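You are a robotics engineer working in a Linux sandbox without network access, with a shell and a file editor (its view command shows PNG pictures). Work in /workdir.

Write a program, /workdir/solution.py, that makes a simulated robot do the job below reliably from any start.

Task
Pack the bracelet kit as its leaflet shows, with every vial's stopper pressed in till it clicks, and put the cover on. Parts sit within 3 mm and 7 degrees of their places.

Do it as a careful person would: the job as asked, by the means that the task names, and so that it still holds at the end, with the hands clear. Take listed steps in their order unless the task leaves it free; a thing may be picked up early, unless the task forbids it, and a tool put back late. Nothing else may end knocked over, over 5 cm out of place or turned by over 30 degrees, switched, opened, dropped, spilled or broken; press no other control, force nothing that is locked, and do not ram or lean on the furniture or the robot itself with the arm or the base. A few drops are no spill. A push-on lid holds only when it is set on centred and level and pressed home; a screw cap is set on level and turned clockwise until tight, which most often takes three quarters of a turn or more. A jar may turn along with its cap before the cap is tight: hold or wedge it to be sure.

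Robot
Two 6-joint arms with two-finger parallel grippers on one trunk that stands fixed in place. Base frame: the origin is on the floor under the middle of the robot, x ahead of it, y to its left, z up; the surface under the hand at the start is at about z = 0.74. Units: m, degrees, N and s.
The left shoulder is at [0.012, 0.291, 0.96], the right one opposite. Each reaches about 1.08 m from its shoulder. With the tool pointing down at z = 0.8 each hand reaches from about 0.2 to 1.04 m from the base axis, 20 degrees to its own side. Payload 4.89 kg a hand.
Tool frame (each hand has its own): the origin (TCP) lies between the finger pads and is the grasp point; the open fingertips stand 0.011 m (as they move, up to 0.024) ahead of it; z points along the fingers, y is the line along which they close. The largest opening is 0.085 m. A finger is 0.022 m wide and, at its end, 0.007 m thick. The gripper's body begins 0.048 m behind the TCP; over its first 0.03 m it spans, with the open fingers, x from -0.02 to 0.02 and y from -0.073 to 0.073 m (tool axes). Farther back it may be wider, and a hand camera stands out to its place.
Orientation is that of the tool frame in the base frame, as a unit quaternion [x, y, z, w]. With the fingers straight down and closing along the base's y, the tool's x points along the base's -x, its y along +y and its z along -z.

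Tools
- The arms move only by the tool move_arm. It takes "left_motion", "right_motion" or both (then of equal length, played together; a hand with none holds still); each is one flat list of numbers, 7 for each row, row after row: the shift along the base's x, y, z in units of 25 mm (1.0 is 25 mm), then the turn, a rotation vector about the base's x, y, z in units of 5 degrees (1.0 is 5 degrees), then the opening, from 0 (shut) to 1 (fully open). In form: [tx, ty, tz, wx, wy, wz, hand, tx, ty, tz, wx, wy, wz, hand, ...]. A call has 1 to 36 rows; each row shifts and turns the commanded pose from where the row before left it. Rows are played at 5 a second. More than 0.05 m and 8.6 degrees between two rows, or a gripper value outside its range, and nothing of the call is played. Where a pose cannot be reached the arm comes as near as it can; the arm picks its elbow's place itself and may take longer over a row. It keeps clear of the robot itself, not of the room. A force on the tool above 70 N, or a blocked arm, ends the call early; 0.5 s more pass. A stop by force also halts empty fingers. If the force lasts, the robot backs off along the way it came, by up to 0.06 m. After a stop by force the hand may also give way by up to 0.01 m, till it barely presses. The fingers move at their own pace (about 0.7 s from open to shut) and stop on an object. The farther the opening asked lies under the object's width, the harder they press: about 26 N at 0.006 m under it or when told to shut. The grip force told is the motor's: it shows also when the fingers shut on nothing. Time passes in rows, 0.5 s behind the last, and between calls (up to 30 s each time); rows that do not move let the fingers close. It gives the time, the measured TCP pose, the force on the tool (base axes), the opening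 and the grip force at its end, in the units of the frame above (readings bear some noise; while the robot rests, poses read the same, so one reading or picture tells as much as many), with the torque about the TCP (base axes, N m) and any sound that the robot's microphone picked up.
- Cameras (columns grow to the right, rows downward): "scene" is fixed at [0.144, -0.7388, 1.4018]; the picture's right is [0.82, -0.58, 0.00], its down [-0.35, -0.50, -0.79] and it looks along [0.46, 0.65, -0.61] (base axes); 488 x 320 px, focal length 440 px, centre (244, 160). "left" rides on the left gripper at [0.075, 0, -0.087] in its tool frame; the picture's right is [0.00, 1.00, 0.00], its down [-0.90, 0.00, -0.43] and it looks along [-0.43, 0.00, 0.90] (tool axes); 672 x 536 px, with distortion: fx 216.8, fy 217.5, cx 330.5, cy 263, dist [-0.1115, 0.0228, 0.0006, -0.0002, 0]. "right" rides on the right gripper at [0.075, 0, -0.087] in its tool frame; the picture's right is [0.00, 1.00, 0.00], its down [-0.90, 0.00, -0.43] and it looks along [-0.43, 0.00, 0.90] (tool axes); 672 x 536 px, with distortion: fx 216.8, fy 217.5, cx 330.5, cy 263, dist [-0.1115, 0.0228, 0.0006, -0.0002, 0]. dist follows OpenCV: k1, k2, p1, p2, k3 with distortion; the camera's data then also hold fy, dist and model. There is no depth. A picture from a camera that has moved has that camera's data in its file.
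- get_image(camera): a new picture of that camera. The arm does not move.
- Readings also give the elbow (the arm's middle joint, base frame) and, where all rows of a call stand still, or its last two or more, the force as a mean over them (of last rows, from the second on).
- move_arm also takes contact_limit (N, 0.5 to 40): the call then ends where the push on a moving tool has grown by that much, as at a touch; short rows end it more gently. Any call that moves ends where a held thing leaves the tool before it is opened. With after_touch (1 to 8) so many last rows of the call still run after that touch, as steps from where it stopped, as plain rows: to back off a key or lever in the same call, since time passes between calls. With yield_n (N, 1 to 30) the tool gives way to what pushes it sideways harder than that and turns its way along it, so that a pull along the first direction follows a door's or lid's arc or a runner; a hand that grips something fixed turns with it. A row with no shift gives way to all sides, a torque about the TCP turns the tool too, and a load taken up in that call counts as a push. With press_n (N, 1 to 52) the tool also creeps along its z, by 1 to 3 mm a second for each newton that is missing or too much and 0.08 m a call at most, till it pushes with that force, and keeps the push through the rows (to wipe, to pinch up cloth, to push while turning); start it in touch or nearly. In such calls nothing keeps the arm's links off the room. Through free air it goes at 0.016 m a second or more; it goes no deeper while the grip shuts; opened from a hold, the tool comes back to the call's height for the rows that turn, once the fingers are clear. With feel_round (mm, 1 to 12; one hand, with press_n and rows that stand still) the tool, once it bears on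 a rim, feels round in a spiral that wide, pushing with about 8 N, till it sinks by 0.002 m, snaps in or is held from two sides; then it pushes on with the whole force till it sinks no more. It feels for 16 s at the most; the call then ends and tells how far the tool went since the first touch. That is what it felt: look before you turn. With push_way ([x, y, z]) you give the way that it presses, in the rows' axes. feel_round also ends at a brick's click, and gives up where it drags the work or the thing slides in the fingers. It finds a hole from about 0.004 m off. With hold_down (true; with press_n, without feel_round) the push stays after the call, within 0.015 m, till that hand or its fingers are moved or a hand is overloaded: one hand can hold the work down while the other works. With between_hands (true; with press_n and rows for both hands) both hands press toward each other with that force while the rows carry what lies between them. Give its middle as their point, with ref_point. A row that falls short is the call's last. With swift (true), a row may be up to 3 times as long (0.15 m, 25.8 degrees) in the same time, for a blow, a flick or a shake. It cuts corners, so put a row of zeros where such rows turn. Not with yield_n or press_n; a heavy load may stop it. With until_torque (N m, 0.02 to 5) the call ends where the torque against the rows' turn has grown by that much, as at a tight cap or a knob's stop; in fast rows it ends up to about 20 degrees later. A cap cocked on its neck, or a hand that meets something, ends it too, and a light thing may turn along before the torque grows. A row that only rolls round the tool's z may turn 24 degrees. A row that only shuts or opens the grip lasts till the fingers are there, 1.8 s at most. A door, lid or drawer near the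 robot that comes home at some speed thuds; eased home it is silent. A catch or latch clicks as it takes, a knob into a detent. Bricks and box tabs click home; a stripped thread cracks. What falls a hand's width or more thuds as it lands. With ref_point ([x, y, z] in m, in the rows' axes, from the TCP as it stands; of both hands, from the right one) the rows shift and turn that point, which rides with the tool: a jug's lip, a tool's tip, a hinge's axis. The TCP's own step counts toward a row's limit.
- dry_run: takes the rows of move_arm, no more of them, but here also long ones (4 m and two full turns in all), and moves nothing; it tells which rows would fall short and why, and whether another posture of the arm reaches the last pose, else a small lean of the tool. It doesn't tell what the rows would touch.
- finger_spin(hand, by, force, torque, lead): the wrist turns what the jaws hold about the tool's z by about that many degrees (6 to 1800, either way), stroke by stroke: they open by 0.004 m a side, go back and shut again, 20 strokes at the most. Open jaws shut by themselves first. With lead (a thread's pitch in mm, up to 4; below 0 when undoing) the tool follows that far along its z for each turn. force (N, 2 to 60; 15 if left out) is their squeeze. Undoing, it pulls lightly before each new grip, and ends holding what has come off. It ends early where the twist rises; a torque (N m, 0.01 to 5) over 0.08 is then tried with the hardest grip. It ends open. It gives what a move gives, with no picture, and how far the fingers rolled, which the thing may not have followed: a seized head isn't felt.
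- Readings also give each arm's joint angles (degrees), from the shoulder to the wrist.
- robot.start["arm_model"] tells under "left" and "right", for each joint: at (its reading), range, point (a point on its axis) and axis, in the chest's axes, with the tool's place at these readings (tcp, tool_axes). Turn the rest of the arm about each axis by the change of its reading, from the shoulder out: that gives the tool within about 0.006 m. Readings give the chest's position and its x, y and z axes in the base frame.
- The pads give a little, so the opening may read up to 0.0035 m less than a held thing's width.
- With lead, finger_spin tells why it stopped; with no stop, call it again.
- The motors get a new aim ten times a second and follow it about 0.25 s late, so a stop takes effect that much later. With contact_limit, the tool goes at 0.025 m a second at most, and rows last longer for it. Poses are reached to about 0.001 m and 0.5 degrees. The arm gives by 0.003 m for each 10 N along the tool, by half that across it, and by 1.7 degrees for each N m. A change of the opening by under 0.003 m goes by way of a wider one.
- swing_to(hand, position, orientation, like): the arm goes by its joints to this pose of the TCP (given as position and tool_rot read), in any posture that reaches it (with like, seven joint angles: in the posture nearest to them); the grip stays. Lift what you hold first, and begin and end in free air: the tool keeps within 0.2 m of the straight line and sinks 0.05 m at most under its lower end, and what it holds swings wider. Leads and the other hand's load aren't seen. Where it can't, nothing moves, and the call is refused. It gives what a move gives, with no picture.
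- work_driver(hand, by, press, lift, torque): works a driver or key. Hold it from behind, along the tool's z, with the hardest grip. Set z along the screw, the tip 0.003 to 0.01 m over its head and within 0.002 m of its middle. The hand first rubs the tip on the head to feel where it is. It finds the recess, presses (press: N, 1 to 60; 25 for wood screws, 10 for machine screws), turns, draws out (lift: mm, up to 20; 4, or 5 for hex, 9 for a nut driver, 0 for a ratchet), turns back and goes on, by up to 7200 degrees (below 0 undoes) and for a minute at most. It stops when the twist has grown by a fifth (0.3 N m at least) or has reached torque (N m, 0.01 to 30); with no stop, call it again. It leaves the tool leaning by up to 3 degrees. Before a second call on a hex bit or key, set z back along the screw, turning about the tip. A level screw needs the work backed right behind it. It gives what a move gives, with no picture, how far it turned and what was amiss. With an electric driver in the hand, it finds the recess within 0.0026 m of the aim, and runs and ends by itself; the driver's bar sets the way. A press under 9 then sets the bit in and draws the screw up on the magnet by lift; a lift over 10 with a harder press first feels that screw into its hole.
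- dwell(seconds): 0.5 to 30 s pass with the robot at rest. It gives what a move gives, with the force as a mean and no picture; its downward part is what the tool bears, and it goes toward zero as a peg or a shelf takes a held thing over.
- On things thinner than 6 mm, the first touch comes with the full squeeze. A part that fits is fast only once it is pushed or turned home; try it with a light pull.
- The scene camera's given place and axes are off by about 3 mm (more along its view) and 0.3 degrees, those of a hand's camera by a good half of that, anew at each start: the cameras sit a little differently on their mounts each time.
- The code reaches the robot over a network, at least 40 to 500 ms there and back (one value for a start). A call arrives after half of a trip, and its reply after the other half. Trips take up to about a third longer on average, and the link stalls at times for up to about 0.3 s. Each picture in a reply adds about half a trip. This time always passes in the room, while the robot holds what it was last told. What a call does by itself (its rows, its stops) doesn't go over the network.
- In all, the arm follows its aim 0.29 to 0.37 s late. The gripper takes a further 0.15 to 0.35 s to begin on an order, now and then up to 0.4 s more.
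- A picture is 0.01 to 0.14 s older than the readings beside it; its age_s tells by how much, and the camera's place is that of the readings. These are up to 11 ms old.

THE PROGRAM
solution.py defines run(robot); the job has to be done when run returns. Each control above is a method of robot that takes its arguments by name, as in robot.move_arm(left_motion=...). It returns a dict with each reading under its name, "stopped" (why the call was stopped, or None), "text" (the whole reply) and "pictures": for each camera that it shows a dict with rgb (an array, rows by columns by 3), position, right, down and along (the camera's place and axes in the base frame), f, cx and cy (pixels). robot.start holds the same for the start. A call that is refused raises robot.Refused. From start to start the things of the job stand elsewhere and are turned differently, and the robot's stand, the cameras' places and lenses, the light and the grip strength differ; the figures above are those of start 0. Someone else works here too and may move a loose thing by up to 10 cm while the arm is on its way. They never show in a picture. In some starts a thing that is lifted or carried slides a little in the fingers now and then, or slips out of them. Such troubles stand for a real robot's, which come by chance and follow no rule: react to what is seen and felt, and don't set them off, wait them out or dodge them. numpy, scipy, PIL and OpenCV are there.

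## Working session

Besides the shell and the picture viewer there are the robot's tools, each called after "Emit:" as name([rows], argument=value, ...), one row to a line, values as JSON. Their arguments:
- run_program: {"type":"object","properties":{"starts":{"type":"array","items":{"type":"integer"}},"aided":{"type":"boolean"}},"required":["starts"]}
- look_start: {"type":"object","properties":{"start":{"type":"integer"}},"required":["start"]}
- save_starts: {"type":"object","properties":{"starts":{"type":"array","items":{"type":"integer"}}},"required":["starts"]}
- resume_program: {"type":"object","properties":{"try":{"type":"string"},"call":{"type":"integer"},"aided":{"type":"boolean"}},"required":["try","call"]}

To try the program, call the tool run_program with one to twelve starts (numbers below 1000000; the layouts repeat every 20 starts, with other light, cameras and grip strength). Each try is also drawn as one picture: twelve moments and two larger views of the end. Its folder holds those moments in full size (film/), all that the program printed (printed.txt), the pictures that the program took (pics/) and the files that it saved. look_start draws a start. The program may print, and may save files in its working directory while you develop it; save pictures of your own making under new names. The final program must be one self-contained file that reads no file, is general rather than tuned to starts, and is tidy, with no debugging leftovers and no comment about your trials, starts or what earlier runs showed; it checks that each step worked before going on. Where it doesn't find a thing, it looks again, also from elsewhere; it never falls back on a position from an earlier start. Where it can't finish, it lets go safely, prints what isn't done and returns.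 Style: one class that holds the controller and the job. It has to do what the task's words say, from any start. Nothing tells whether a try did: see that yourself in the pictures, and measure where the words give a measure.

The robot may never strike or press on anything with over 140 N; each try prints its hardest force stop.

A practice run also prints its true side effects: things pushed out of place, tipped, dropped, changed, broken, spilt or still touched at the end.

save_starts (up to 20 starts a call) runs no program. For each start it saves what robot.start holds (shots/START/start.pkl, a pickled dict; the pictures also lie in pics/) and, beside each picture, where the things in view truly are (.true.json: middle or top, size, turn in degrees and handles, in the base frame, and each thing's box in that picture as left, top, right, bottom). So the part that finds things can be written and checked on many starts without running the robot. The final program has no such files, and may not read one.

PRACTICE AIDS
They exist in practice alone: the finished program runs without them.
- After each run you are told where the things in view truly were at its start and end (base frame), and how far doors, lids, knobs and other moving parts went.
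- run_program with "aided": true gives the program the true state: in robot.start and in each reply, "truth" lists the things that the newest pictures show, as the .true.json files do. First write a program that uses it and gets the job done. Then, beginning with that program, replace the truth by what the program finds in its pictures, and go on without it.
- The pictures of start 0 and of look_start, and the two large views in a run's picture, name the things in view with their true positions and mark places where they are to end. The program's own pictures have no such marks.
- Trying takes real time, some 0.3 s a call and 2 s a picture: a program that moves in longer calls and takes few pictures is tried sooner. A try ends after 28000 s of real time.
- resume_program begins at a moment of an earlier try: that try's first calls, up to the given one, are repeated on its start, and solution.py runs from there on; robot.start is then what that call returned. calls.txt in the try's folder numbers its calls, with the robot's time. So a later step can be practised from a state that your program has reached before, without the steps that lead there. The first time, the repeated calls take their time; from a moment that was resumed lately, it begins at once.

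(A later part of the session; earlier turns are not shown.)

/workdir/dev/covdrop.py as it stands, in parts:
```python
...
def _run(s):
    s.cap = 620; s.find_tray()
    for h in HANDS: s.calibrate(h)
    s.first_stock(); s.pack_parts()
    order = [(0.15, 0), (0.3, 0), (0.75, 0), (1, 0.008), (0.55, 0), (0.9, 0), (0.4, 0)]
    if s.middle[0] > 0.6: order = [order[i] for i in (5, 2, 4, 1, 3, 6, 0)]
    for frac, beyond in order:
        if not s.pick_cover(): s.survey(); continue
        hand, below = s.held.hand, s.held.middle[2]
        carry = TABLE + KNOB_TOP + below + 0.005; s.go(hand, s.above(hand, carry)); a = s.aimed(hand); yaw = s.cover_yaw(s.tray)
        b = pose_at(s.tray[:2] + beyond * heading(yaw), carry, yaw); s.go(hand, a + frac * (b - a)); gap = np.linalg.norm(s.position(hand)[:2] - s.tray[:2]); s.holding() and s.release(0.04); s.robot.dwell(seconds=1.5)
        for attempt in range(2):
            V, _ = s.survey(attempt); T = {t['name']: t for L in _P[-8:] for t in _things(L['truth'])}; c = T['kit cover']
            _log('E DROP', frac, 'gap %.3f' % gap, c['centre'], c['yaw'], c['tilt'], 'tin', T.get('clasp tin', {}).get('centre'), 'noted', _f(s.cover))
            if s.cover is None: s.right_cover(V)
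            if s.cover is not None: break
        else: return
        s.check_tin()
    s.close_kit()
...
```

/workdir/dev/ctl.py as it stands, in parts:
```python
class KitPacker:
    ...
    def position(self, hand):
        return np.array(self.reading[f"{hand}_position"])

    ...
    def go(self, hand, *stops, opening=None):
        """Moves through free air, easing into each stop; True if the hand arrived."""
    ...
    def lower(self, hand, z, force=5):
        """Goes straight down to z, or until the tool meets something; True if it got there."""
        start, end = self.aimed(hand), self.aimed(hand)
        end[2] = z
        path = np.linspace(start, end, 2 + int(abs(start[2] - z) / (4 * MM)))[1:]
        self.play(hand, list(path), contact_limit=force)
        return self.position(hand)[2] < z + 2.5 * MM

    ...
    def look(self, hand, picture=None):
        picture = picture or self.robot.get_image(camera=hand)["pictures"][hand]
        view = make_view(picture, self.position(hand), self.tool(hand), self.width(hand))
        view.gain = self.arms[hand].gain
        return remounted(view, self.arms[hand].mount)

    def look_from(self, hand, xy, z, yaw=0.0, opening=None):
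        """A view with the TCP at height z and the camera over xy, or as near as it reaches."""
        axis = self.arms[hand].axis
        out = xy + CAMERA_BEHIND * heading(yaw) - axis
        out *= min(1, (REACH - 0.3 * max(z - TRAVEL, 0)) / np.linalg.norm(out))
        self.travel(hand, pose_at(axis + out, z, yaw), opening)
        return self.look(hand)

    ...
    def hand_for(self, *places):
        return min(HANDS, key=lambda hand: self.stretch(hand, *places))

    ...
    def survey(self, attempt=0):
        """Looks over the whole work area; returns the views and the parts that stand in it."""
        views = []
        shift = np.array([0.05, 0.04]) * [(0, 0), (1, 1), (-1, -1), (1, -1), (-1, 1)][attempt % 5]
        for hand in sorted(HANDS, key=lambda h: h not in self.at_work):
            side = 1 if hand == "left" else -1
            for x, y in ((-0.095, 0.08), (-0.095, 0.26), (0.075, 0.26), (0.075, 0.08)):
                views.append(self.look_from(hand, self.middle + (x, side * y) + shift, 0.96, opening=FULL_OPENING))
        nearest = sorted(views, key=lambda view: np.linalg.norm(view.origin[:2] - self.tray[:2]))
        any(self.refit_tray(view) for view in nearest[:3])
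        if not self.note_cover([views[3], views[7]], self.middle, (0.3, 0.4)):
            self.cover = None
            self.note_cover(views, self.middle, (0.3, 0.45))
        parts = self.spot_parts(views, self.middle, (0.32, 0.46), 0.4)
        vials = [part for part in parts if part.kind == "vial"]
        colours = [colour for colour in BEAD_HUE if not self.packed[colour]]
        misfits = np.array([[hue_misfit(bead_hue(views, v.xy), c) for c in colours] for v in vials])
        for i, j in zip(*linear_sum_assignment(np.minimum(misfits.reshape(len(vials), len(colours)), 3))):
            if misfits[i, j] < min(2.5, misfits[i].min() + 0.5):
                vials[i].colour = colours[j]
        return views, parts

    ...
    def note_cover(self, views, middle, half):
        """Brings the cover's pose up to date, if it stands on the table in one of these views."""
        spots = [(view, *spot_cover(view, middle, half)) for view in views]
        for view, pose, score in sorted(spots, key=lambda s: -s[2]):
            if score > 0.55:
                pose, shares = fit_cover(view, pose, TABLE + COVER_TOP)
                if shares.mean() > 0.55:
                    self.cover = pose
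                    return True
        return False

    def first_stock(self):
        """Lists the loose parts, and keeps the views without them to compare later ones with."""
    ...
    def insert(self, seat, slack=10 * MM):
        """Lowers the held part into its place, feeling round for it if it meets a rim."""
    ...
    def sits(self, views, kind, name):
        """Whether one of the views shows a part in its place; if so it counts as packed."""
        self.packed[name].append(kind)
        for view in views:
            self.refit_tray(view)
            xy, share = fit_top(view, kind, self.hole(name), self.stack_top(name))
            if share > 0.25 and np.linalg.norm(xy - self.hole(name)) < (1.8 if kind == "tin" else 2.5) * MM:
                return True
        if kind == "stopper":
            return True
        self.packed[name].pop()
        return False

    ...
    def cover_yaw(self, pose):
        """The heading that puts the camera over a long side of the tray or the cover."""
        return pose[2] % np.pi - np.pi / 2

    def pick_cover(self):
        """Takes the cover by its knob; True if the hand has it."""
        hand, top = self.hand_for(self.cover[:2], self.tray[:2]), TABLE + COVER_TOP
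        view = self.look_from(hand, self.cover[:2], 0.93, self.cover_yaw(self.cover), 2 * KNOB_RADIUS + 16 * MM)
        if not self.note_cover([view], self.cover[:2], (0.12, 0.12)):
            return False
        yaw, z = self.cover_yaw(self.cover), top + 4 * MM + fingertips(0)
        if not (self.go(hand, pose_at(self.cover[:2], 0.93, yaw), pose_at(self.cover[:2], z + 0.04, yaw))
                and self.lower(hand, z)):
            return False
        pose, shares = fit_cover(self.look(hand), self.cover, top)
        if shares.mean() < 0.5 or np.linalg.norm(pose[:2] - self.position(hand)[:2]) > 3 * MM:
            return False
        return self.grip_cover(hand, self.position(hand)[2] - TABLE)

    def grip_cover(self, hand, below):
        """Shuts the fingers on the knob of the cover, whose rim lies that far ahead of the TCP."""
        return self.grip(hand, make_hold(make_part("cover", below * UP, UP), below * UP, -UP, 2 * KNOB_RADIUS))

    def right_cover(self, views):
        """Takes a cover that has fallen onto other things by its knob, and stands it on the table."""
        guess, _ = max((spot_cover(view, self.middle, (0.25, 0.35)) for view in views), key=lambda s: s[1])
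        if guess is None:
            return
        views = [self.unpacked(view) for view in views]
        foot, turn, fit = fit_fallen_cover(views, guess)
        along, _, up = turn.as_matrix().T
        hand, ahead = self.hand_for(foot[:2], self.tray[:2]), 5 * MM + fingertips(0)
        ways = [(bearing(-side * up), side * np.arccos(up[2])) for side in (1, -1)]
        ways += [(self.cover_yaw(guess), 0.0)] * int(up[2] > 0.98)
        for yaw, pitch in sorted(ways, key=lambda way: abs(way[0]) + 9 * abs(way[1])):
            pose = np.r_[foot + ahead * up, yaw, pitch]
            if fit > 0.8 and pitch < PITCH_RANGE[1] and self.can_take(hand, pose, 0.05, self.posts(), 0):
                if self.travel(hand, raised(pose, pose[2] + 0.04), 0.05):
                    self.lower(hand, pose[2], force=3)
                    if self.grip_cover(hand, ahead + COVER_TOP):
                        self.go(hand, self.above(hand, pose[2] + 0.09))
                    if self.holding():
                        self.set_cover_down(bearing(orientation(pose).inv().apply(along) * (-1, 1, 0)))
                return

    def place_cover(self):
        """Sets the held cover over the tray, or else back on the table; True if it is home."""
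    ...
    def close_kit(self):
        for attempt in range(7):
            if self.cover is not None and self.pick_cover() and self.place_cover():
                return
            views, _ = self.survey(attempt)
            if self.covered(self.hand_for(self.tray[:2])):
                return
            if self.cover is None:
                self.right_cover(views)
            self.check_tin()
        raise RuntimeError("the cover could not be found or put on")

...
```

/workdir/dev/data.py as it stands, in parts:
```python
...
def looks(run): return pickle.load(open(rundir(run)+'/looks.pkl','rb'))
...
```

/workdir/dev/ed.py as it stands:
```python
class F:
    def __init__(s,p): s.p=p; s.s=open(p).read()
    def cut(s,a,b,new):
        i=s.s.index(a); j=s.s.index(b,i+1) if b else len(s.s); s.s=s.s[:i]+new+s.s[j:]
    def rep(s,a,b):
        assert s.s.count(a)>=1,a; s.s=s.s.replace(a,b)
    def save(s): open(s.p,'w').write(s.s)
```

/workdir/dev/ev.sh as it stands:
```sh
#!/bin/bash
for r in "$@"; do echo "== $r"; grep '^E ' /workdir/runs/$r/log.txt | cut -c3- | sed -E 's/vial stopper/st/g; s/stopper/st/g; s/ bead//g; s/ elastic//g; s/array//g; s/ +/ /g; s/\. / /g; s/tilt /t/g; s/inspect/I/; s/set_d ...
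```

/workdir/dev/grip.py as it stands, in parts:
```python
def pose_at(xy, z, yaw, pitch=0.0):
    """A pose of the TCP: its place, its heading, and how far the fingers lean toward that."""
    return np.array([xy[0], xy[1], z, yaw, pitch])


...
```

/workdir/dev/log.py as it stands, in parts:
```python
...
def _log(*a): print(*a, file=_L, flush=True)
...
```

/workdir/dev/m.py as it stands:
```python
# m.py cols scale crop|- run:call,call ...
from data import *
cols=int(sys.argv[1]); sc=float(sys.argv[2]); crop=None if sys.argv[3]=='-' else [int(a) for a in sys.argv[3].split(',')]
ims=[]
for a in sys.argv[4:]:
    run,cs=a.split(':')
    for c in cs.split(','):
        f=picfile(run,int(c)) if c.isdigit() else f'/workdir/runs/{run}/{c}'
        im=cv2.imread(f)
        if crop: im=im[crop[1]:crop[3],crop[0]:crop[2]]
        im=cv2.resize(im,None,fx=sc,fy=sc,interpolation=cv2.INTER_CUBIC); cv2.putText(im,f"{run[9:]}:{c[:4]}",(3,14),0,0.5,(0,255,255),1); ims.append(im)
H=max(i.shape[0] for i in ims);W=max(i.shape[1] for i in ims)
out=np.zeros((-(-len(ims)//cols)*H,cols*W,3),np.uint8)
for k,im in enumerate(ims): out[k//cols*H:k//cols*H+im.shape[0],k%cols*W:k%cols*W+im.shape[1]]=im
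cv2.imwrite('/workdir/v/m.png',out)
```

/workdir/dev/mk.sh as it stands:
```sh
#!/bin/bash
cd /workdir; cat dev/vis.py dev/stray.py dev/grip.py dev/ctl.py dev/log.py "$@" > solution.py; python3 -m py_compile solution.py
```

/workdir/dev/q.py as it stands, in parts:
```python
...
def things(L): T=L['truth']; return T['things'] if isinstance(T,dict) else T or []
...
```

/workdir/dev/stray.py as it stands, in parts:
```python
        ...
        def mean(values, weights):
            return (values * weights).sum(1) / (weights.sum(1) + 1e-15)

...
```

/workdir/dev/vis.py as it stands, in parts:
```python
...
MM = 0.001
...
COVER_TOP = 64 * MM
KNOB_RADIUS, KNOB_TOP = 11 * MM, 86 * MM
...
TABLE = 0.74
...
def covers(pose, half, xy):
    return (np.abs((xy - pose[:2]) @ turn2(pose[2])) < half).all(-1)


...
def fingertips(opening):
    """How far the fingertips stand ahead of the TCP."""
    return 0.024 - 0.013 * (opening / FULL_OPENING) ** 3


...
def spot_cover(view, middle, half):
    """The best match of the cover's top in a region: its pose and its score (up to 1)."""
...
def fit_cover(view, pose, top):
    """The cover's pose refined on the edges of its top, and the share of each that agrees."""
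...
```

```bash
cd /workdir; python3 - <<'E'
import sys; sys.path.insert(0,'dev')
from ed import F
f=F('dev/ctl.py')
f.rep('''    def pick_cover(self):
        """Takes the cover by its knob; True if the hand has it."""
        hand, top = self.hand_for(self.cover[:2], self.tray[:2]), TABLE + COVER_TOP
        view = self.look_from(hand, self.cover[:2], 0.93, self.cover_yaw(self.cover), 2 * KNOB_RADIUS + 16 * MM)
        if not self.note_cover([view], self.cover[:2], (0.12, 0.12)):
            return False
        yaw, z''','''    def sight_cover(self):
        """Looks at the cover from above; returns the hand that did, if the cover stands on the table."""
        if self.cover is None:
            return None
        hand = self.hand_for(self.cover[:2], self.tray[:2])
        view = self.look_from(hand, self.cover[:2], 0.93, self.cover_yaw(self.cover), 2 * KNOB_RADIUS + 16 * MM)
        return hand if self.note_cover([view], self.cover[:2], (0.12, 0.12)) else None

    def pick_cover(self):
        """Takes the cover by its knob; True if the hand has it."""
        hand, top = self.sight_cover(), TABLE + COVER_TOP
        if hand is None:
            return False
        yaw, z''')
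f.rep('''            if self.cover is not None and self.pick_cover() and self.place_cover():''','''            if self.pick_cover() and self.place_cover():''')
f.rep('''            if self.cover is None:
                self.right_cover(views)''','''            if not self.sight_cover():
                self.right_cover(views)''')
f.rep('''        guess, _ = max((spot_cover(view, self.middle, (0.25, 0.35)) for view in views), key=lambda s: s[1])
''','''        self.cover = None
        guess, _ = max((spot_cover(view, self.middle, (0.25, 0.35)) for view in views), key=lambda s: s[1])
''')
f.rep("if fit > 0.8 and pitch","if fit > 0.75 and pitch")
f.save()
f=F('dev/covdrop.py')
f.rep("order = [(0.15, 0), (0.3, 0), (0.75, 0), (1, 0.008), (0.55, 0), (0.9, 0), (0.4, 0)]\n    if s.middle[0] > 0.6: order = [order[i] for i in (5, 2, 4, 1, 3, 6, 0)]","order = [(1, g) for g in (0.096, 0.012, 0.09, -0.1, -0.008, 0.085, 0.005, 0.075)]")
f.rep("if s.cover is None: s.right_cover(V)","if not s.sight_cover(): s.right_cover(V)")
f.rep("_log('E DROP', frac,","_log('E DROP', beyond,")
f.save()
E
dev/mk.sh dev/covdrop.py
```

```text
(no output)
```

Emit:
run_program(starts=[3], aided=true)

```text
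start 3: the program ran to its end; ended at 1514 s after 620 calls; force stops 0; side effects: none; picture: runs/028_start3/film.png
truly, at the start (base frame, m): kit tray middle [0.539, -0.009, 0.75], turned -90.0 degrees; red bead vial middle [0.413, -0.122, 0.763], turned 36.0 degrees; orange bead vial middle [0.47, 0.159, 0.763], turned 56.0 degrees; yellow bead vial middle [0.397, -0.017, 0.763], turned -63.0 degrees; green bead vial middle [0.365, 0.261, 0.763], turned 140.0 degrees; teal bead vial middle [0.583, 0.179, 0.763], turned 41.0 degrees; blue bead vial middle [0.535, -0.226, 0.763], turned 131.0 degrees; purple bead vial middle [0.41, 0.218, 0.763], turned -91.0 degrees; pink bead vial middle [0.752, -0.222, 0.763], turned -25.0 degrees; black elastic reel middle [0.575, -0.308, 0.755], turned 108.0 degrees; white elastic reel middle [0.652, 0.232, 0.755], turned -114.0 degrees; clasp tin middle [0.394, 0.089, 0.748], turned 6.0 degrees; kit cover middle [0.676, -0.012, 0.783], turned -90.0 degrees; vial stopper middle [0.364, -0.067, 0.748], turned 131.0 degrees; vial stopper middle [0.346, -0.014, 0.748], turned 117.0 degrees; vial stopper middle [0.683, 0.13, 0.748], turned -149.0 degrees
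truly, at the end (base frame, m): kit tray middle [0.544, -0.024, 0.75], turned -90.0 degrees; red bead vial middle [0.565, 0.062, 0.768], turned 34.0 degrees; orange bead vial middle [0.566, 0.023, 0.768], turned 112.0 degrees; yellow bead vial middle [0.565, -0.015, 0.768], turned -117.0 degrees; green bead vial middle [0.565, -0.053, 0.768], turned 86.0 degrees; teal bead vial middle [0.524, 0.062, 0.768], turned 40.0 degrees; blue bead vial middle [0.524, 0.023, 0.768], turned 78.0 degrees; purple bead vial middle [0.523, -0.015, 0.768], turned -42.0 degrees; pink bead vial middle [0.524, -0.052, 0.768], turned 29.0 degrees; black elastic reel middle [0.565, -0.096, 0.76], turned 65.0 degrees; white elastic reel middle [0.523, -0.096, 0.76], turned -60.0 degrees; clasp tin middle [0.564, -0.097, 0.783], turned 69.0 degrees; kit cover middle [0.638, -0.026, 0.785], turned -90.0 degrees; vial stopper middle [0.524, 0.023, 0.793], turned 179.0 degrees; vial stopper middle [0.565, 0.062, 0.793], turned -169.0 degrees; vial stopper middle [0.565, -0.015, 0.793], turned -149.0 degrees
CRASH et_image(camera=hand)["pictures"][hand]
                         ~~~~~~~~~~~~~~~~~~~~^^^^^^^^^^^^^
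  File "solution.py", line 1708, in f
    if s.calls == s.cap: s.calls += 1; raise RuntimeError('call cap')
                                       ^^^^^^^^^^^^^^^^^^^^^^^^^^^^^^
RuntimeError: call cap
```

```bash
cd /workdir; W=200 dev/ev.sh 028_start3 | grep -v "^survey"
```

```text
== 028_start3

FAIL #188 pick left st 683 130 748.5 t0/0 s0.56
I #218  st 683 129 748.2 t0/0 s0.52 TRUE st [683 130 748] t0
DROP 0.096 gap 0.095 [0.647 -0.025 0.783] -90.0 0 tin [0.565 -0.097 0.783] noted [ 647.5 -25.3 1564.6]
FAIL #408 refit_tray view
FAIL #408 refit_tray view
FAIL #408 refit_tray view
DROP 0.012 gap 0.013 [0.53 -0.029 0.801] -89.0 11 tin [0.559 -0.099 0.783] noted None
fallen [533.8 -31.9 794.9] [-8 -4 91] t9 fit 0.77
set_cover_down #418 [ 418.1 -40.5 1580.5]
FAIL #422 sits tinblack
FS tin  tin 558 -100 782.5 t0/0 s0.27 tin 567 -332 755.9 t100/91 s0.05 tin 500 -82 794.4 t113/-0 s0.04 tin 476 -66 755.5 t78/-1 s0.03
I #453  tin 559 -100 783.5 t2/139 s0.28 TRUE clasp tin [559 -99 783] t0 | T [-41. 0] 'w' 0.0295 | D 553 -190 748.5 t0/-154
I #473  tin 552 -192 748.4 t0/180 s0.27 TRUE clasp tin [ 552 -191 748] t0
FAIL #495 sits tinblack
I #506  tin 564 -98 783.2 t0/-180 s0.27 TRUE clasp tin [564 -97 783] t0
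fell_home #506 [ 418.3 -40.6 1580.1]
DROP 0.09 gap 0.090 [0.638 -0.026 0.785] -90.0 3 tin [0.564 -0.097 0.783] noted [ 638.4 -26.6 1568.7]
FAIL #546 pick_cover 
FAIL #570 pick_cover 
FAIL #594 pick_cover 
FAIL #618 pick_cover 
end feels 4 calls 621 pics 205 t 1513.9 cpu 108
```

```bash
cd /workdir; L=runs/028_start3/log.txt; grep -B14 "FAIL #188" $L | grep -v "go (\|< go" | cut -c1-200; echo; grep -B12 "FAIL #546" $L | grep -v "go (\|< go" | cut -c1-250; echo; grep -B52 "FAIL #495" $L | grep -v "< go\|fit_tray\|refit" | cut -c1-170
```

```text
    #183 t470 left [683.9 129.2 785.6] err [ 1.2 -0.   0. ] rot [-0.36  0.03  0.07] yaw -45 pitch 0 F [0.0, -0.5, 0.1] M [-0.02, -0.02, 0.0] w 0.0345 {'contact_limit': 5} ["stopped in row 9 (left hand
    #184 t472 left [683.3 129.7 896.8] err [ 0.6  0.5 -3.2] rot [-0.25 -0.01  0.07] yaw -45 pitch 0 F [-0.7, 0.1, 0.3] M [0.0, -0.01, 0.04] w 0.0345  
    #185 t473 left [701.  111.5 899.1] err [ 0.6 -0.1 -0.9] rot [-0.21  0.09  0.08] yaw -45 pitch 0 F [0.5, 0.5, 0.8] M [-0.02, 0.02, -0.04] w 0.0345  
    pic #186 left pick
       fit_top (stopper,[682.7 129.2],0.7570,(4,2.5000,1.2000)) -> ([682.7 129.7],0.9583)
    #187 t477 left [684.7 131.3 810.2] err [ 2.   1.6 -0.6] rot [-0.32  0.13  0.08] yaw -45 pitch 0 F [-0.1, -0.7, 0.2] M [-0.03, -0.01, 0.0] w 0.0345  
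    #188 t479 left [684.8 130.  785.1] err [2.  0.3 0. ] rot [-0.36  0.03  0.07] yaw -45 pitch 0 F [-0.3, 1.2, 1.3] M [0.0, 0.02, -0.02] w 0.0345 {'contact_limit': 5} ["stopped in row 9 (left hand): t
  < pick False
E FAIL #188 pick (left,< stopper 683 130 748.5 tilt 0/0 s0.56>)

    #542 t1329 right [712.  -26.5 928.8] err [-0.9  0.8 -1.2] rot [ 0.11 -0.11  0.1 ] yaw 0 pitch 0 F [-0.6, -0.1, -0.2] M [0.01, -0.03, -0.01] w 0.0385  
    pic #543 right sight_cover
       fit_cover ([ 637.9  -27.3 1535.9],0.8040) -> ([ 637.5  -27.2 1571.1],[ 250.  625.  925. 1000.])
    #544 t1333 right [638.6 -26.5 872.3] err [1.  0.7 0.3] rot [ 0.11 -0.11  0.1 ] yaw 0 pitch 0 F [0.2, -0.5, -0.8] M [0.0, 0.0, 0.0] w 0.0379  
    #545 t1336 right [638.  -27.7 833.2] err [ 0.4 -0.5  1.2] rot [ 0.11 -0.11  0.09] yaw 0 pitch 0 F [0.1, -0.4, 0.5] M [0.03, 0.0, -0.01] w 0.0379 {'contact_limit': 5} 
    pic #546 right pick_cover
       fit_cover ([ 637.5  -27.2 1571.1],0.8040) -> ([ 636.8  -25.  1518.5],[875. 250. 350. 100.])
  < pick_cover False
E FAIL #546 pick_cover ()

    pic #482 right place
  > go (right,[ 564.9  -97.3  900.  -785.4    0. ],[ 564.9  -97.3  817.1 -785.4    0. ]) #482
    #483 t1203 right [565.3 -96.8 818. ] err [0.4 0.5 0.9] rot [-0.11  0.04  0.23] yaw -45 pitch 0 F [0.3, -0.1, 0.0] M [-0.01, 0.01, 0.0] w 0.0292  
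  > insert (0.8051) #483
    #484 t1204 right [564.6 -95.5 805.1] err [-0.3  1.8  1.5] rot [0.   0.   0.32] yaw -45 pitch 0 F [-0.7, 0.2, 3.6] M [0.0, 0.03, -0.03] w 0.0292 {'contact_limit': 6} 
  < insert True
  > centre ([564.9 -97.3],0.8051) #484
  > go (right,[ 565.1  -98.4  813.1 -785.2    0. ]) #484
    #485 t1206 right [565.3 -99.1 813.5] err [ 0.2 -0.7  0.4] rot [-0.1   0.05  0.22] yaw -45 pitch 0 F [-0.2, 0.0, -0.3] M [0.04, 0.01, -0.02] w 0.0292  
  > insert (0.8051) #485
    #486 t1207 right [565.2 -98.6 805.2] err [ 0.1 -0.2  1.6] rot [0.   0.   0.31] yaw -45 pitch 0 F [0.3, 0.6, 2.8] M [0.04, 0.0, 0.01] w 0.0292 {'contact_limit': 6} 
  < insert True
  > go (right,[ 564.9  -97.6  813.1 -785.1    0.1]) #486
    #487 t1209 right [565.5 -97.9 812.8] err [ 0.6 -0.3 -0.3] rot [-0.1   0.05  0.31] yaw -45 pitch 0 F [-0.7, 0.4, 0.2] M [0.01, 0.02, -0.01] w 0.0292  
  > insert (0.8051) #487
    #488 t1210 right [566.2 -98.3 805.1] err [ 1.2 -0.7  1.5] rot [-0.04 -0.1   0.3 ] yaw -45 pitch 0 F [-0.7, -1.2, 3.2] M [-0.03, 0.02, 0.0] w 0.0292 {'contact_limit': 
  < insert True
  > go (right,[ 564.2  -97.   813.1 -784.8    0.1]) #488
    #489 t1211 right [564.1 -97.4 811.3] err [-0.1 -0.4 -1.8] rot [-0.1   0.05  0.3 ] yaw -45 pitch 0 F [0.3, -0.7, 0.7] M [-0.02, -0.02, -0.02] w 0.0292  
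  > insert (0.8051) #489
    #490 t1213 right [564.5 -97.8 804.9] err [ 0.4 -0.8  1.3] rot [ 0.11 -0.04  0.29] yaw -45 pitch 0 F [0.2, 0.7, 5.0] M [0.02, -0.01, 0.0] w 0.0292 {'contact_limit': 6}
  < insert True
  < centre True
    #491 t1215 right [564.5 -97.9 805. ] err [ 0.4 -0.9  1.4] rot [ 0.11 -0.04  0.29] yaw -45 pitch 0 F [-0.6, -0.9, -0.5] M [-0.02, 0.01, 0.01] w 0.0349  
  > sits (.,tin,black) #491
  > go (right,[ 564.1  -97.   900.  -784.6    0.1],[ 606.5 -114.   900.  -785.4    0. ]) #491
    #492 t1218 right [ 605.8 -113.8  901.5] err [-0.7  0.2  1.5] rot [ 0.11 -0.04  0.33] yaw -45 pitch 0 F [-0.5, 0.4, 0.3] M [0.01, 0.02, -0.04] w 0.0349  
    pic #493 right sits
       fit_top (tin,[564.6 -96.9],0.7920) -> ([564.1 -98.7],1.0000)
  > go (right,[ 617.6 -150.   900.  -785.4    0. ]) #493
    #494 t1219 right [ 617.4 -149.8  899.9] err [-0.2  0.1 -0.1] rot [ 0.17 -0.19  0.18] yaw -45 pitch 0 F [-0.6, -0.2, -0.1] M [0.02, 0.01, 0.02] w 0.0349  
    pic #495 right sits
       fit_top (tin,[564.8 -96.7],0.7920) -> ([563.8 -98.5],1.0000)
  < sits False
E FAIL #495 sits (tin,black)
```

```bash
cd /workdir; L=runs/028_start3/log.txt; grep -B26 "FAIL #188" $L | head -14 | cut -c1-200; grep -A28 "^E I\|E inspect #218" $L | grep -v "< go" | sed -n 1,22p | cut -c1-200; cd dev; python3 m.py 2 1 - 028_start3:181,186
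```

```text
  > pick (left,< stopper 681 129 748.5 tilt 0/0 s0.56>) #178
  > go (right,[  573.    -66.7   960.  -1309.1    -0.4],[ 450. -520. 1050.    0.    0.]) #178
    #179 t459 right [ 450.  -519.2 1050.5] err [-0.   0.8  0.5] rot [-0.11  0.11 -0.23] yaw -0 pitch 0 F [-0.3, 0.5, 0.6] M [-0.01, 0.02, 0.02] w 0.0276  
  < go True
  > go (left,[ 698.9  111.1  900.  -785.4    0. ]) #179
    #180 t464 left [698.8 111.  899.4] err [-0.1 -0.1 -0.6] rot [-0.26 -0.02  0.08] yaw -45 pitch 0 F [0.5, -0.2, 0.4] M [-0.02, 0.02, -0.01] w 0.0345  
  < go True
    pic #181 left pick
       fit_top (stopper,[681.3 128.8],0.7570,(4,2.5000,1.2000)) -> ([682.7 129.2],0.9375)
  > go (left,[ 682.7  129.2  900.  -785.4    0. ],[ 682.7  129.2  810.8 -785.4    0. ]) #181
    #182 t467 left [681.7 129.9 811.4] err [-1.   0.7  0.6] rot [-0.32  0.13  0.08] yaw -45 pitch 0 F [0.2, 0.3, 0.5] M [0.0, -0.02, -0.01] w 0.0345  
  < go True
    #183 t470 left [683.9 129.2 785.6] err [ 1.2 -0.   0. ] rot [-0.36  0.03  0.07] yaw -45 pitch 0 F [0.0, -0.5, 0.1] M [-0.02, -0.02, 0.0] w 0.0345 {'contact_limit': 5} ["stopped in row 9 (left hand
  > go (left,[ 682.7  129.2  900.  -785.3    0.1]) #183
E inspect #218 < stopper 683 129 748.2 tilt 0/0 s0.52> TRUE vial stopper [683. 130. 748.] tilt 0
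  < stand_up True
  > pack (stopper,yellow) #218
  > pick (left,< stopper 683 129 748.5 tilt 0/0 s0.52>) #218
  > go (left,[ 682.4   88.8  900.  1570.9    0.1]) #218
    #219 t560 left [682.   87.8 900.5] err [-0.4 -1.   0.5] rot [ 0.15 -0.    0.08] yaw 90 pitch 0 F [0.3, -0.4, 0.3] M [0.03, 0.01, 0.02] w 0.0851  
  > go (left,[  685.2   104.5   900.  -1483.5     0. ]) #219
    #221 t570 left [684.8 102.9 899.4] err [-0.4 -1.7 -0.6] rot [-0.16 -0.01 -0.06] yaw -85 pitch 0 F [-0.5, -0.4, 1.2] M [0.01, -0.01, -0.02] w 0.0345  
    pic #222 left pick
       fit_top (stopper,[683.1 129.4],0.7570,(4,2.5000,1.2000)) -> ([682.8 129.7],1.0000)
  > go (left,[  682.8   129.7   900.  -1483.5     0. ],[  682.8   129.7   810.8 -1483.5     0. ]) #222
    #223 t574 left [684.1 129.9 810.3] err [ 1.2  0.2 -0.5] rot [-0.16 -0.01 -0.06] yaw -85 pitch 0 F [0.5, 0.3, -0.5] M [0.01, -0.02, -0.02] w 0.0345  
    #224 t576 left [683.6 129.5 772.3] err [ 0.7 -0.2 -0.5] rot [-0.15 -0.01 -0.05] yaw -85 pitch 0 F [-1.0, -0.1, -0.8] M [0.02, 0.01, 0.02] w 0.0345 {'contact_limit': 5} 
    pic #225 left pick
       fit_top (stopper,[682.8 129.7],0.7570) -> ([682.4 129.8],0.2083)
  > go (left,[  682.9   129.7   900.  -1483.6     0.1]) #225
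    #226 t579 left [681.9 129.  899.6] err [-1.  -0.7 -0.4] rot [-0.15 -0.01 -0.05] yaw -85 pitch 0 F [0.3, 0.3, 0.0] M [0.02, 0.01, -0.04] w 0.0345  
  > go (left,[  685.    104.8   900.  -1483.5     0. ]) #226
    #227 t580 left [685.8 105.7 901.3] err [0.8 0.9 1.3] rot [-0.16 -0.01 -0.06] yaw -85 pitch 0 F [-0.1, -0.7, 0.3] M [0.02, 0.03, 0.01] w 0.0345  
    pic #228 left pick
       fit_top (stopper,[682.8 129.7],0.7570,(4,2.5000,1.2000)) -> ([682.8 129.7],0.9792)
  > go (left,[  682.8   129.7   900.  -1483.5     0. ],[  682.8   129.7   810.8 -1483.5     0. ]) #228
```

View /workdir/v/m.png

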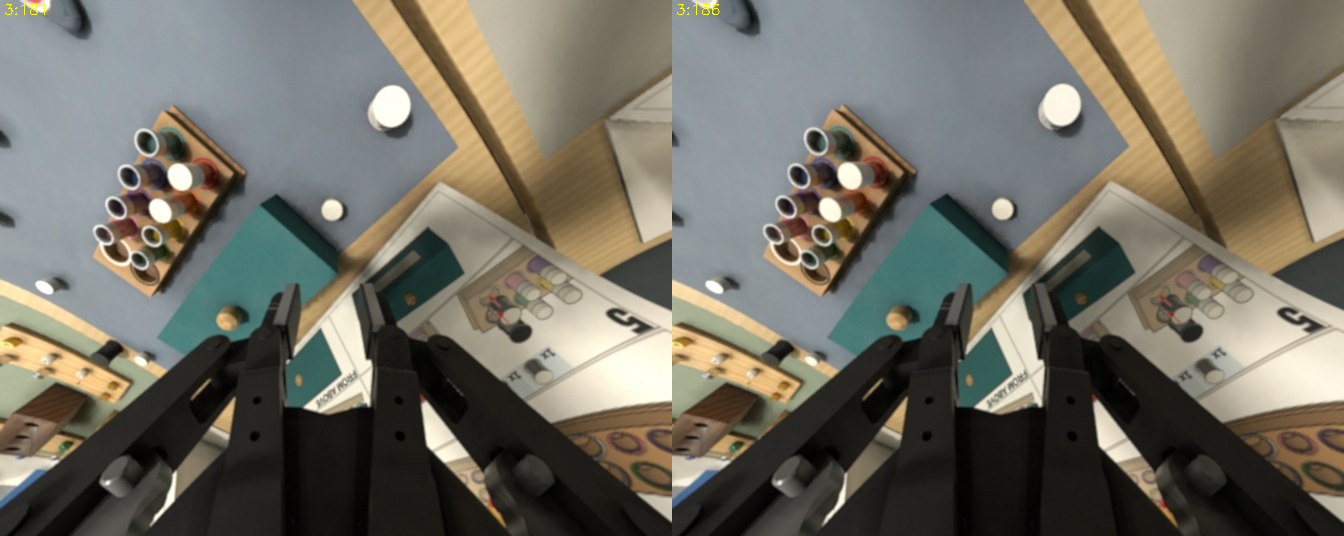

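```bash
cd /workdir/dev; cat > t1.py <<'E'
from q import *
R='028_start3'
last=None
for L in looks(R):
    if L['call']>230: break
    c=[t for t in things(L) if t['name']=='kit cover']
    s=(None if L['cover'] is None else tuple((L['cover']*[1000,1000,57.3]).round()), c and tuple(c[0]['centre'][:2]))
    if s!=last and c: print(L['call'],L['who'],s); last=s
for call in (181,186):
    v=view(R,call); print(spot_cover(v,np.array([.683,.129]),(.17,.17)))
E
python3 t1.py 2>&1 | sed 's/np.float64//g' | tail -20
```

```text
3 calibrate (None, (0.676, -0.012))
37 pick (((675.0), (-12.0), (90.0)), (0.676, -0.012))
140 pick (((675.0), (-39.0), (90.0)), (0.676, -0.012))
209 inspect (((675.0), (-12.0), (90.0)), (0.676, -0.012))
(array([0.677, 0.003, 1.606]), np.float32(0.52646625))
(array([0.674, 0.003, 1.536]), np.float32(0.53325266))
```

```bash
cd /workdir; L=runs/028_start3/log.txt; grep -n "fit_cover" $L | head -20 | cut -c1-150; cd dev; cat > t2.py <<'E'
from q import *
import glob,re,os
# all logged cover fits on the table, in aided runs, against truth
rows=[]
for d in sorted(glob.glob('/workdir/runs/0[12][0-9]_start*')):
    R=os.path.basename(d)
    if not os.path.exists(d+'/looks.pkl') or R[:3] in('022','024') or R<'013': continue
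    try: LL={L['call']:L for L in looks(R)}
    except Exception as e: continue
    call=None;who=None
    for line in open(d+'/log.txt'):
        m=re.match(r'\s+pic #(\d+) \w+ (\w+)',line)
        if m: call,who=int(m[1]),m[2]
        m=re.match(r'\s+fit_cover \(\[.*?\],0.8040\) -> \(\[(.*?)\],\[(.*?)\]\)',line)
        if m and call in LL and LL[call].get('truth'):
            p=np.array(m[1].split(),float); sh=np.array(m[2].split(),float)/1000
            c=[t for t in things(LL[call]) if t['name']=='kit cover']
            if c and c[0].get('tilt',0)<2: rows.append((R,call,who,np.linalg.norm(p[:2]-1000*np.array(c[0]['centre'][:2])),sh))
print(len(rows))
acc=[r for r in rows if r[4].mean()>0.55]
print(len(acc),'bad:')
for r in acc:
    if r[3]>4: print(r[0],r[1],r[2],'%.0f'%r[3],r[4])
g=np.array([min(max(r[4][:2]),max(r[4][2:])) for r in acc if r[3]<=4]); print(np.percentile(g,[0,1,5,10,25,50]))
E
python3 t2.py | tail -40
```

```text
112:       fit_cover ([ 675.5  -13.  1605.7],0.8040) -> ([ 675.2  -11.6 1572.5],[ 425. 1000.  875.  925.])
319:       fit_cover ([ 666.5    7.7 1675.5],0.8040) -> ([ 669.6    8.4 1636.1],[125.   0. 350. 125.])
470:       fit_cover ([ 675.   -52.7 1535.9],0.8040) -> ([ 675.4  -39.1 1574.8],[  0. 800. 625. 900.])
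686:       fit_cover ([ 675.5  -13.  1605.7],0.8040) -> ([ 675.4  -12.1 1569.1],[ 575.  800.  800. 1000.])
1196:       fit_cover ([ 675.4  -12.1 1605.7],0.8040) -> ([ 675.3  -12.9 1574.6],[1000. 1000. 1000. 1000.])
1202:       fit_cover ([ 675.3  -12.9 1574.6],0.8040) -> ([ 675.2  -12.9 1576.4],[ 900. 1000.  950.  225.])
1253:       fit_cover ([ 648.5  -25.  1535.9],0.8040) -> ([ 647.5  -25.3 1564.6],[ 300. 1000. 1000. 1000.])
1264:       fit_cover ([ 647.5  -25.3 1535.9],0.8040) -> ([ 646.9  -26.3 1565.4],[1000. 1000. 1000. 1000.])
1281:       fit_cover ([ 646.9  -26.3 1535.9],0.8040) -> ([ 647.   -26.2 1565.1],[1000. 1000. 1000. 1000.])
1287:       fit_cover ([ 647.   -26.2 1565.1],0.8040) -> ([ 647.   -26.2 1564.5],[ 925. 1000.  950.  225.])
1358:       fit_cover ([ 528.5  -34.  1535.9],0.8040) -> ([ 520.2  -28.5 1604.7],[ 750.   25.    0. 1000.])
1359:       fit_cover ([ 525.5  -34.  1605.7],0.8040) -> ([ 528.2  -34.  1535.5],[  75. 1000.   25.  300.])
1360:       fit_cover ([ 534.5  -34.  1535.9],0.8040) -> ([ 528.6  -30.7 1581.8],[ 975.   25. 1000.   75.])
1361:       fit_cover ([ 534.5  -34.  1535.9],0.8040) -> ([ 528.4  -33.6 1580.4],[  25.  425. 1000.   50.])
1362:       fit_cover ([ 531.5   -4.  1605.7],0.8040) -> ([ 528.3    5.3 1572.3],[775.  75. 900.  50.])
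1363:       fit_cover ([ 531.5  -49.  1535.9],0.8040) -> ([ 528.5  -61.6 1582.6],[  0. 675. 975.   0.])
1364:       fit_cover ([ 528.5  -34.  1535.9],0.8040) -> ([ 520.2  -28.5 1604.7],[ 750.   25.    0. 1000.])
1365:       fit_cover ([ 525.5  -34.  1605.7],0.8040) -> ([ 528.2  -34.  1535.5],[  75. 1000.   25.  300.])
1366:       fit_cover ([ 531.5  -52.  1675.5],0.8040) -> ([ 543.3  -50.8 1655.2],[  0. 800.  25. 475.])
1394:       fit_cover ([ 417.5  -40.  1605.7],0.8040) -> ([ 418.1  -40.5 1580.5],[1000. 1000.  750. 1000.])
240
206 bad:
013_start9 188 pick 20 [0.025 0.85  0.85  0.95 ]
014_start13 181 pick 27 [0.    0.875 0.9   0.85 ]
014_start14 107 pick 28 [0.    0.675 0.7   0.95 ]
014_start14 178 pick 25 [0.075 0.8   0.9   0.575]
014_start16 78 pick 32 [0.575 0.075 0.975 0.925]
014_start17 103 pick 19 [0.    0.85  0.925 1.   ]
014_start17 255 pick 32 [0.775 0.    0.875 0.775]
014_start18 320 pick 30 [0.675 0.    0.675 0.875]
014_start3 137 pick 28 [0.025 0.85  0.575 0.9  ]
015_start17 121 pick 19 [0.025 0.9   0.9   1.   ]
015_start17 174 pick 32 [0.8   0.    0.925 0.825]
017_start4 222 pick 20 [0.025 0.725 0.75  0.925]
017_start9 696 pick 19 [0.05  0.85  0.9   0.925]
019_start13 428 pick 26 [0.    0.7   0.9   0.675]
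025_start5 52 pick 29 [0.8   0.    0.9   0.875]
025_start5 263 pick 23 [0.775 0.025 0.875 0.925]
027_start1 289 pick 21 [0.6   0.    0.925 0.7  ]
028_start3 137 pick 27 [0.    0.8   0.625 0.9  ]
[0.7   0.747 0.825 0.85  0.925 0.95 ]
```

```bash
cd /workdir; python3 - <<'E'
import sys; sys.path.insert(0,'dev')
from ed import F
f=F('dev/ctl.py')
f.rep('''                if shares.mean() > 0.55:
                    self.cover = pose
                    return True
''','''                if shares.mean() > 0.55:
                    # With one end hidden, the foot of the other end may pass for its top edge.
                    if shares[:2].min() > 0.15 or self.cover is None or not covers(self.cover, (0.04, 0.005), pose[:2]):
                        self.cover = pose
                    return True
''')
f.cut('''    def pick_cover(self):''','''    def grip_cover(self''','''    def pick_cover(self):
        """Takes the cover by its knob; True if the hand has it."""
        top = TABLE + COVER_TOP
        for second_look in (False, True):
            hand = self.sight_cover()
            if hand is None:
                break
            yaw, z = self.cover_yaw(self.cover), top + 4 * MM + fingertips(0)
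            if not (self.go(hand, pose_at(self.cover[:2], 0.93, yaw), pose_at(self.cover[:2], z + 0.04, yaw))
                    and self.lower(hand, z)):
                continue
            pose, shares = fit_cover(self.look(hand), self.cover, top)
            if second_look or (shares.mean() > 0.5 and np.linalg.norm(pose[:2] - self.position(hand)[:2]) < 3 * MM):
                return self.grip_cover(hand, self.position(hand)[2] - TABLE)
        return False

''')
f.rep('(1.8 if kind == "tin" else 2.5)','(2.2 if kind == "tin" else 2.5)')
f.save()
f=F('dev/covdrop.py')
f.rep("(0.096, 0.012, 0.09, -0.1, -0.008, 0.085, 0.005, 0.075)","(0.09, -0.091, 0.085, -0.008, -0.08, 0.075, 0.005)")
f.save()
E
dev/mk.sh dev/covdrop.py
```

```text
(no output)
```

Emit:
run_program(starts=[3], aided=true)

```text
start 3: the program ran to its end; ended at 1454 s after 620 calls; force stops 0; side effects: none; picture: runs/029_start3/film.png
truly, at the start (base frame, m): kit tray middle [0.539, -0.009, 0.75], turned -90.0 degrees; red bead vial middle [0.413, -0.122, 0.763], turned 36.0 degrees; orange bead vial middle [0.47, 0.159, 0.763], turned 56.0 degrees; yellow bead vial middle [0.397, -0.017, 0.763], turned -63.0 degrees; green bead vial middle [0.365, 0.261, 0.763], turned 140.0 degrees; teal bead vial middle [0.583, 0.179, 0.763], turned 41.0 degrees; blue bead vial middle [0.535, -0.226, 0.763], turned 131.0 degrees; purple bead vial middle [0.41, 0.218, 0.763], turned -91.0 degrees; pink bead vial middle [0.752, -0.222, 0.763], turned -25.0 degrees; black elastic reel middle [0.575, -0.308, 0.755], turned 108.0 degrees; white elastic reel middle [0.652, 0.232, 0.755], turned -114.0 degrees; clasp tin middle [0.394, 0.089, 0.748], turned 6.0 degrees; kit cover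 middle [0.676, -0.012, 0.783], turned -90.0 degrees; vial stopper middle [0.364, -0.067, 0.748], turned 131.0 degrees; vial stopper middle [0.346, -0.014, 0.748], turned 117.0 degrees; vial stopper middle [0.683, 0.13, 0.748], turned -149.0 degrees
truly, at the end (base frame, m): kit tray middle [0.538, -0.017, 0.75], turned -90.0 degrees; red bead vial middle [0.56, 0.068, 0.768], turned 35.0 degrees; orange bead vial middle [0.56, 0.03, 0.768], turned 2.0 degrees; yellow bead vial middle [0.559, -0.008, 0.768], turned -118.0 degrees; green bead vial middle [0.559, -0.046, 0.768], turned 84.0 degrees; teal bead vial middle [0.518, 0.067, 0.768], turned 40.0 degrees; blue bead vial middle [0.518, 0.029, 0.768], turned -180.0 degrees; purple bead vial middle [0.517, -0.009, 0.768], turned -43.0 degrees; pink bead vial middle [0.518, -0.046, 0.768], turned 24.0 degrees; black elastic reel middle [0.559, -0.09, 0.76], turned 62.0 degrees; white elastic reel middle [0.518, -0.089, 0.76], turned -61.0 degrees; clasp tin middle [0.56, -0.09, 0.783], turned -23.0 degrees; kit cover middle [0.744, -0.029, 0.783], turned -85.0 degrees; vial stopper middle [0.518, 0.067, 0.793], turned 130.0 degrees; vial stopper middle [0.56, 0.068, 0.793], turned 118.0 degrees; vial stopper middle [0.56, 0.03, 0.793], turned -149.0 degrees
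CRASH et_image(camera=hand)["pictures"][hand]
                         ~~~~~~~~~~~~~~~~~~~~^^^^^^^^^^^^^
  File "solution.py", line 1712, in f
    if s.calls == s.cap: s.calls += 1; raise RuntimeError('call cap')
                                       ^^^^^^^^^^^^^^^^^^^^^^^^^^^^^^
RuntimeError: call cap
```

```bash
cd /workdir; W=200 dev/ev.sh 029_start3 | grep -v "^survey"
```

```text
== 029_start3

DROP 0.09 gap 0.091 [0.633 -0.014 0.785] -90.0 3 tin [0.559 -0.087 0.783] noted [ 633.2 -15.9 1580.5]
DROP -0.091 gap 0.091 [0.435 -0.015 0.783] -90.0 0 tin [0.559 -0.087 0.783] noted [ 435.5 -14.8 1561.4]
DROP 0.085 gap 0.086 [0.634 -0.014 0.792] -90.0 13 tin [0.559 -0.087 0.783] noted [ 636.4 -13 1560.6]
fallen [637.4 -15.8 779.5] [ 7 -0 90] t7 fit 0.70
DROP 0.085 gap 0.086 [0.634 -0.014 0.792] -90.0 13 tin [0.559 -0.087 0.783] noted None
fallen [634.1 -17.7 790 ] [13 5 91] t14 fit 0.76
set_cover_down #428 [ 666.7 -10.6 1554.8]
FAIL #459 refit_tray view
FAIL #459 refit_tray view
FAIL #459 refit_tray view
DROP -0.008 gap 0.007 [0.525 -0.013 0.794] -89.0 10 tin [0.556 -0.087 0.783] noted None
fallen [530 -15.3 796.2] [ 1 -3 90] t3 fit 0.80
set_cover_down #469 [ 411.3 -2 1575.9]
FAIL #473 sits tinblack
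FS tin  tin 556 -91 782.5 t0/0 s0.30 tin 578 -332 755.2 t100/91 s0.06 tin 341 16 756.4 t68/-180 s0.04 tin 474 84 756.3 t116/-1 s0.04
I #502  tin 556 -92 783.3 t2/143 s0.27 TRUE clasp tin [556 -90 783] t0
FAIL #502 refit_tray view
FAIL #502 sits tinblack | T [-37. 0] 'w' 0.0297 | D 553 -190 748.5 t0/-157
I #522  tin 551 -192 748.4 t0/-0 s0.27 TRUE clasp tin [ 552 -190 748] t0
DROP -0.08 gap 0.079 [0.447 -0.02 0.793] -91.0 14 tin [0.56 -0.09 0.783] noted [ 444.4 -19.5 1548.6]
fallen [442.4 -21.3 791.6] [-6 2 89] t6 fit 0.83
set_cover_down #577 [ 425 -20.4 1572.1]
DROP 0.075 gap 0.073 [0.744 -0.029 0.783] -85.0 169 tin [0.56 -0.09 0.783] noted None
fallen [790.8 -27.1 797.9] [ 52 -25 125] t56 fit 0.67
end feels 1 calls 621 pics 205 t 1453.9 cpu 112
```

```bash
cd /workdir; sed -i 's/if fit > 0.75 and pitch < PITCH_RANGE\[1\] and/if fit > 0.7 and up[2] > 0.88 and/' dev/ctl.py; grep -n "fit > 0.7" dev/ctl.py; python3 -c "import numpy as np; print(np.degrees(np.arccos(.88)))"
dev/mk.sh; awk 'length>120{print FILENAME": "FNR": "length}' dev/vis.py dev/stray.py dev/grip.py dev/ctl.py
```

```text
678:            if fit > 0.7 and up[2] > 0.88 and self.can_take(hand, pose, 0.05, self.posts(), 0):
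28.35763657632798
dev/ctl.py: 249: 134
```

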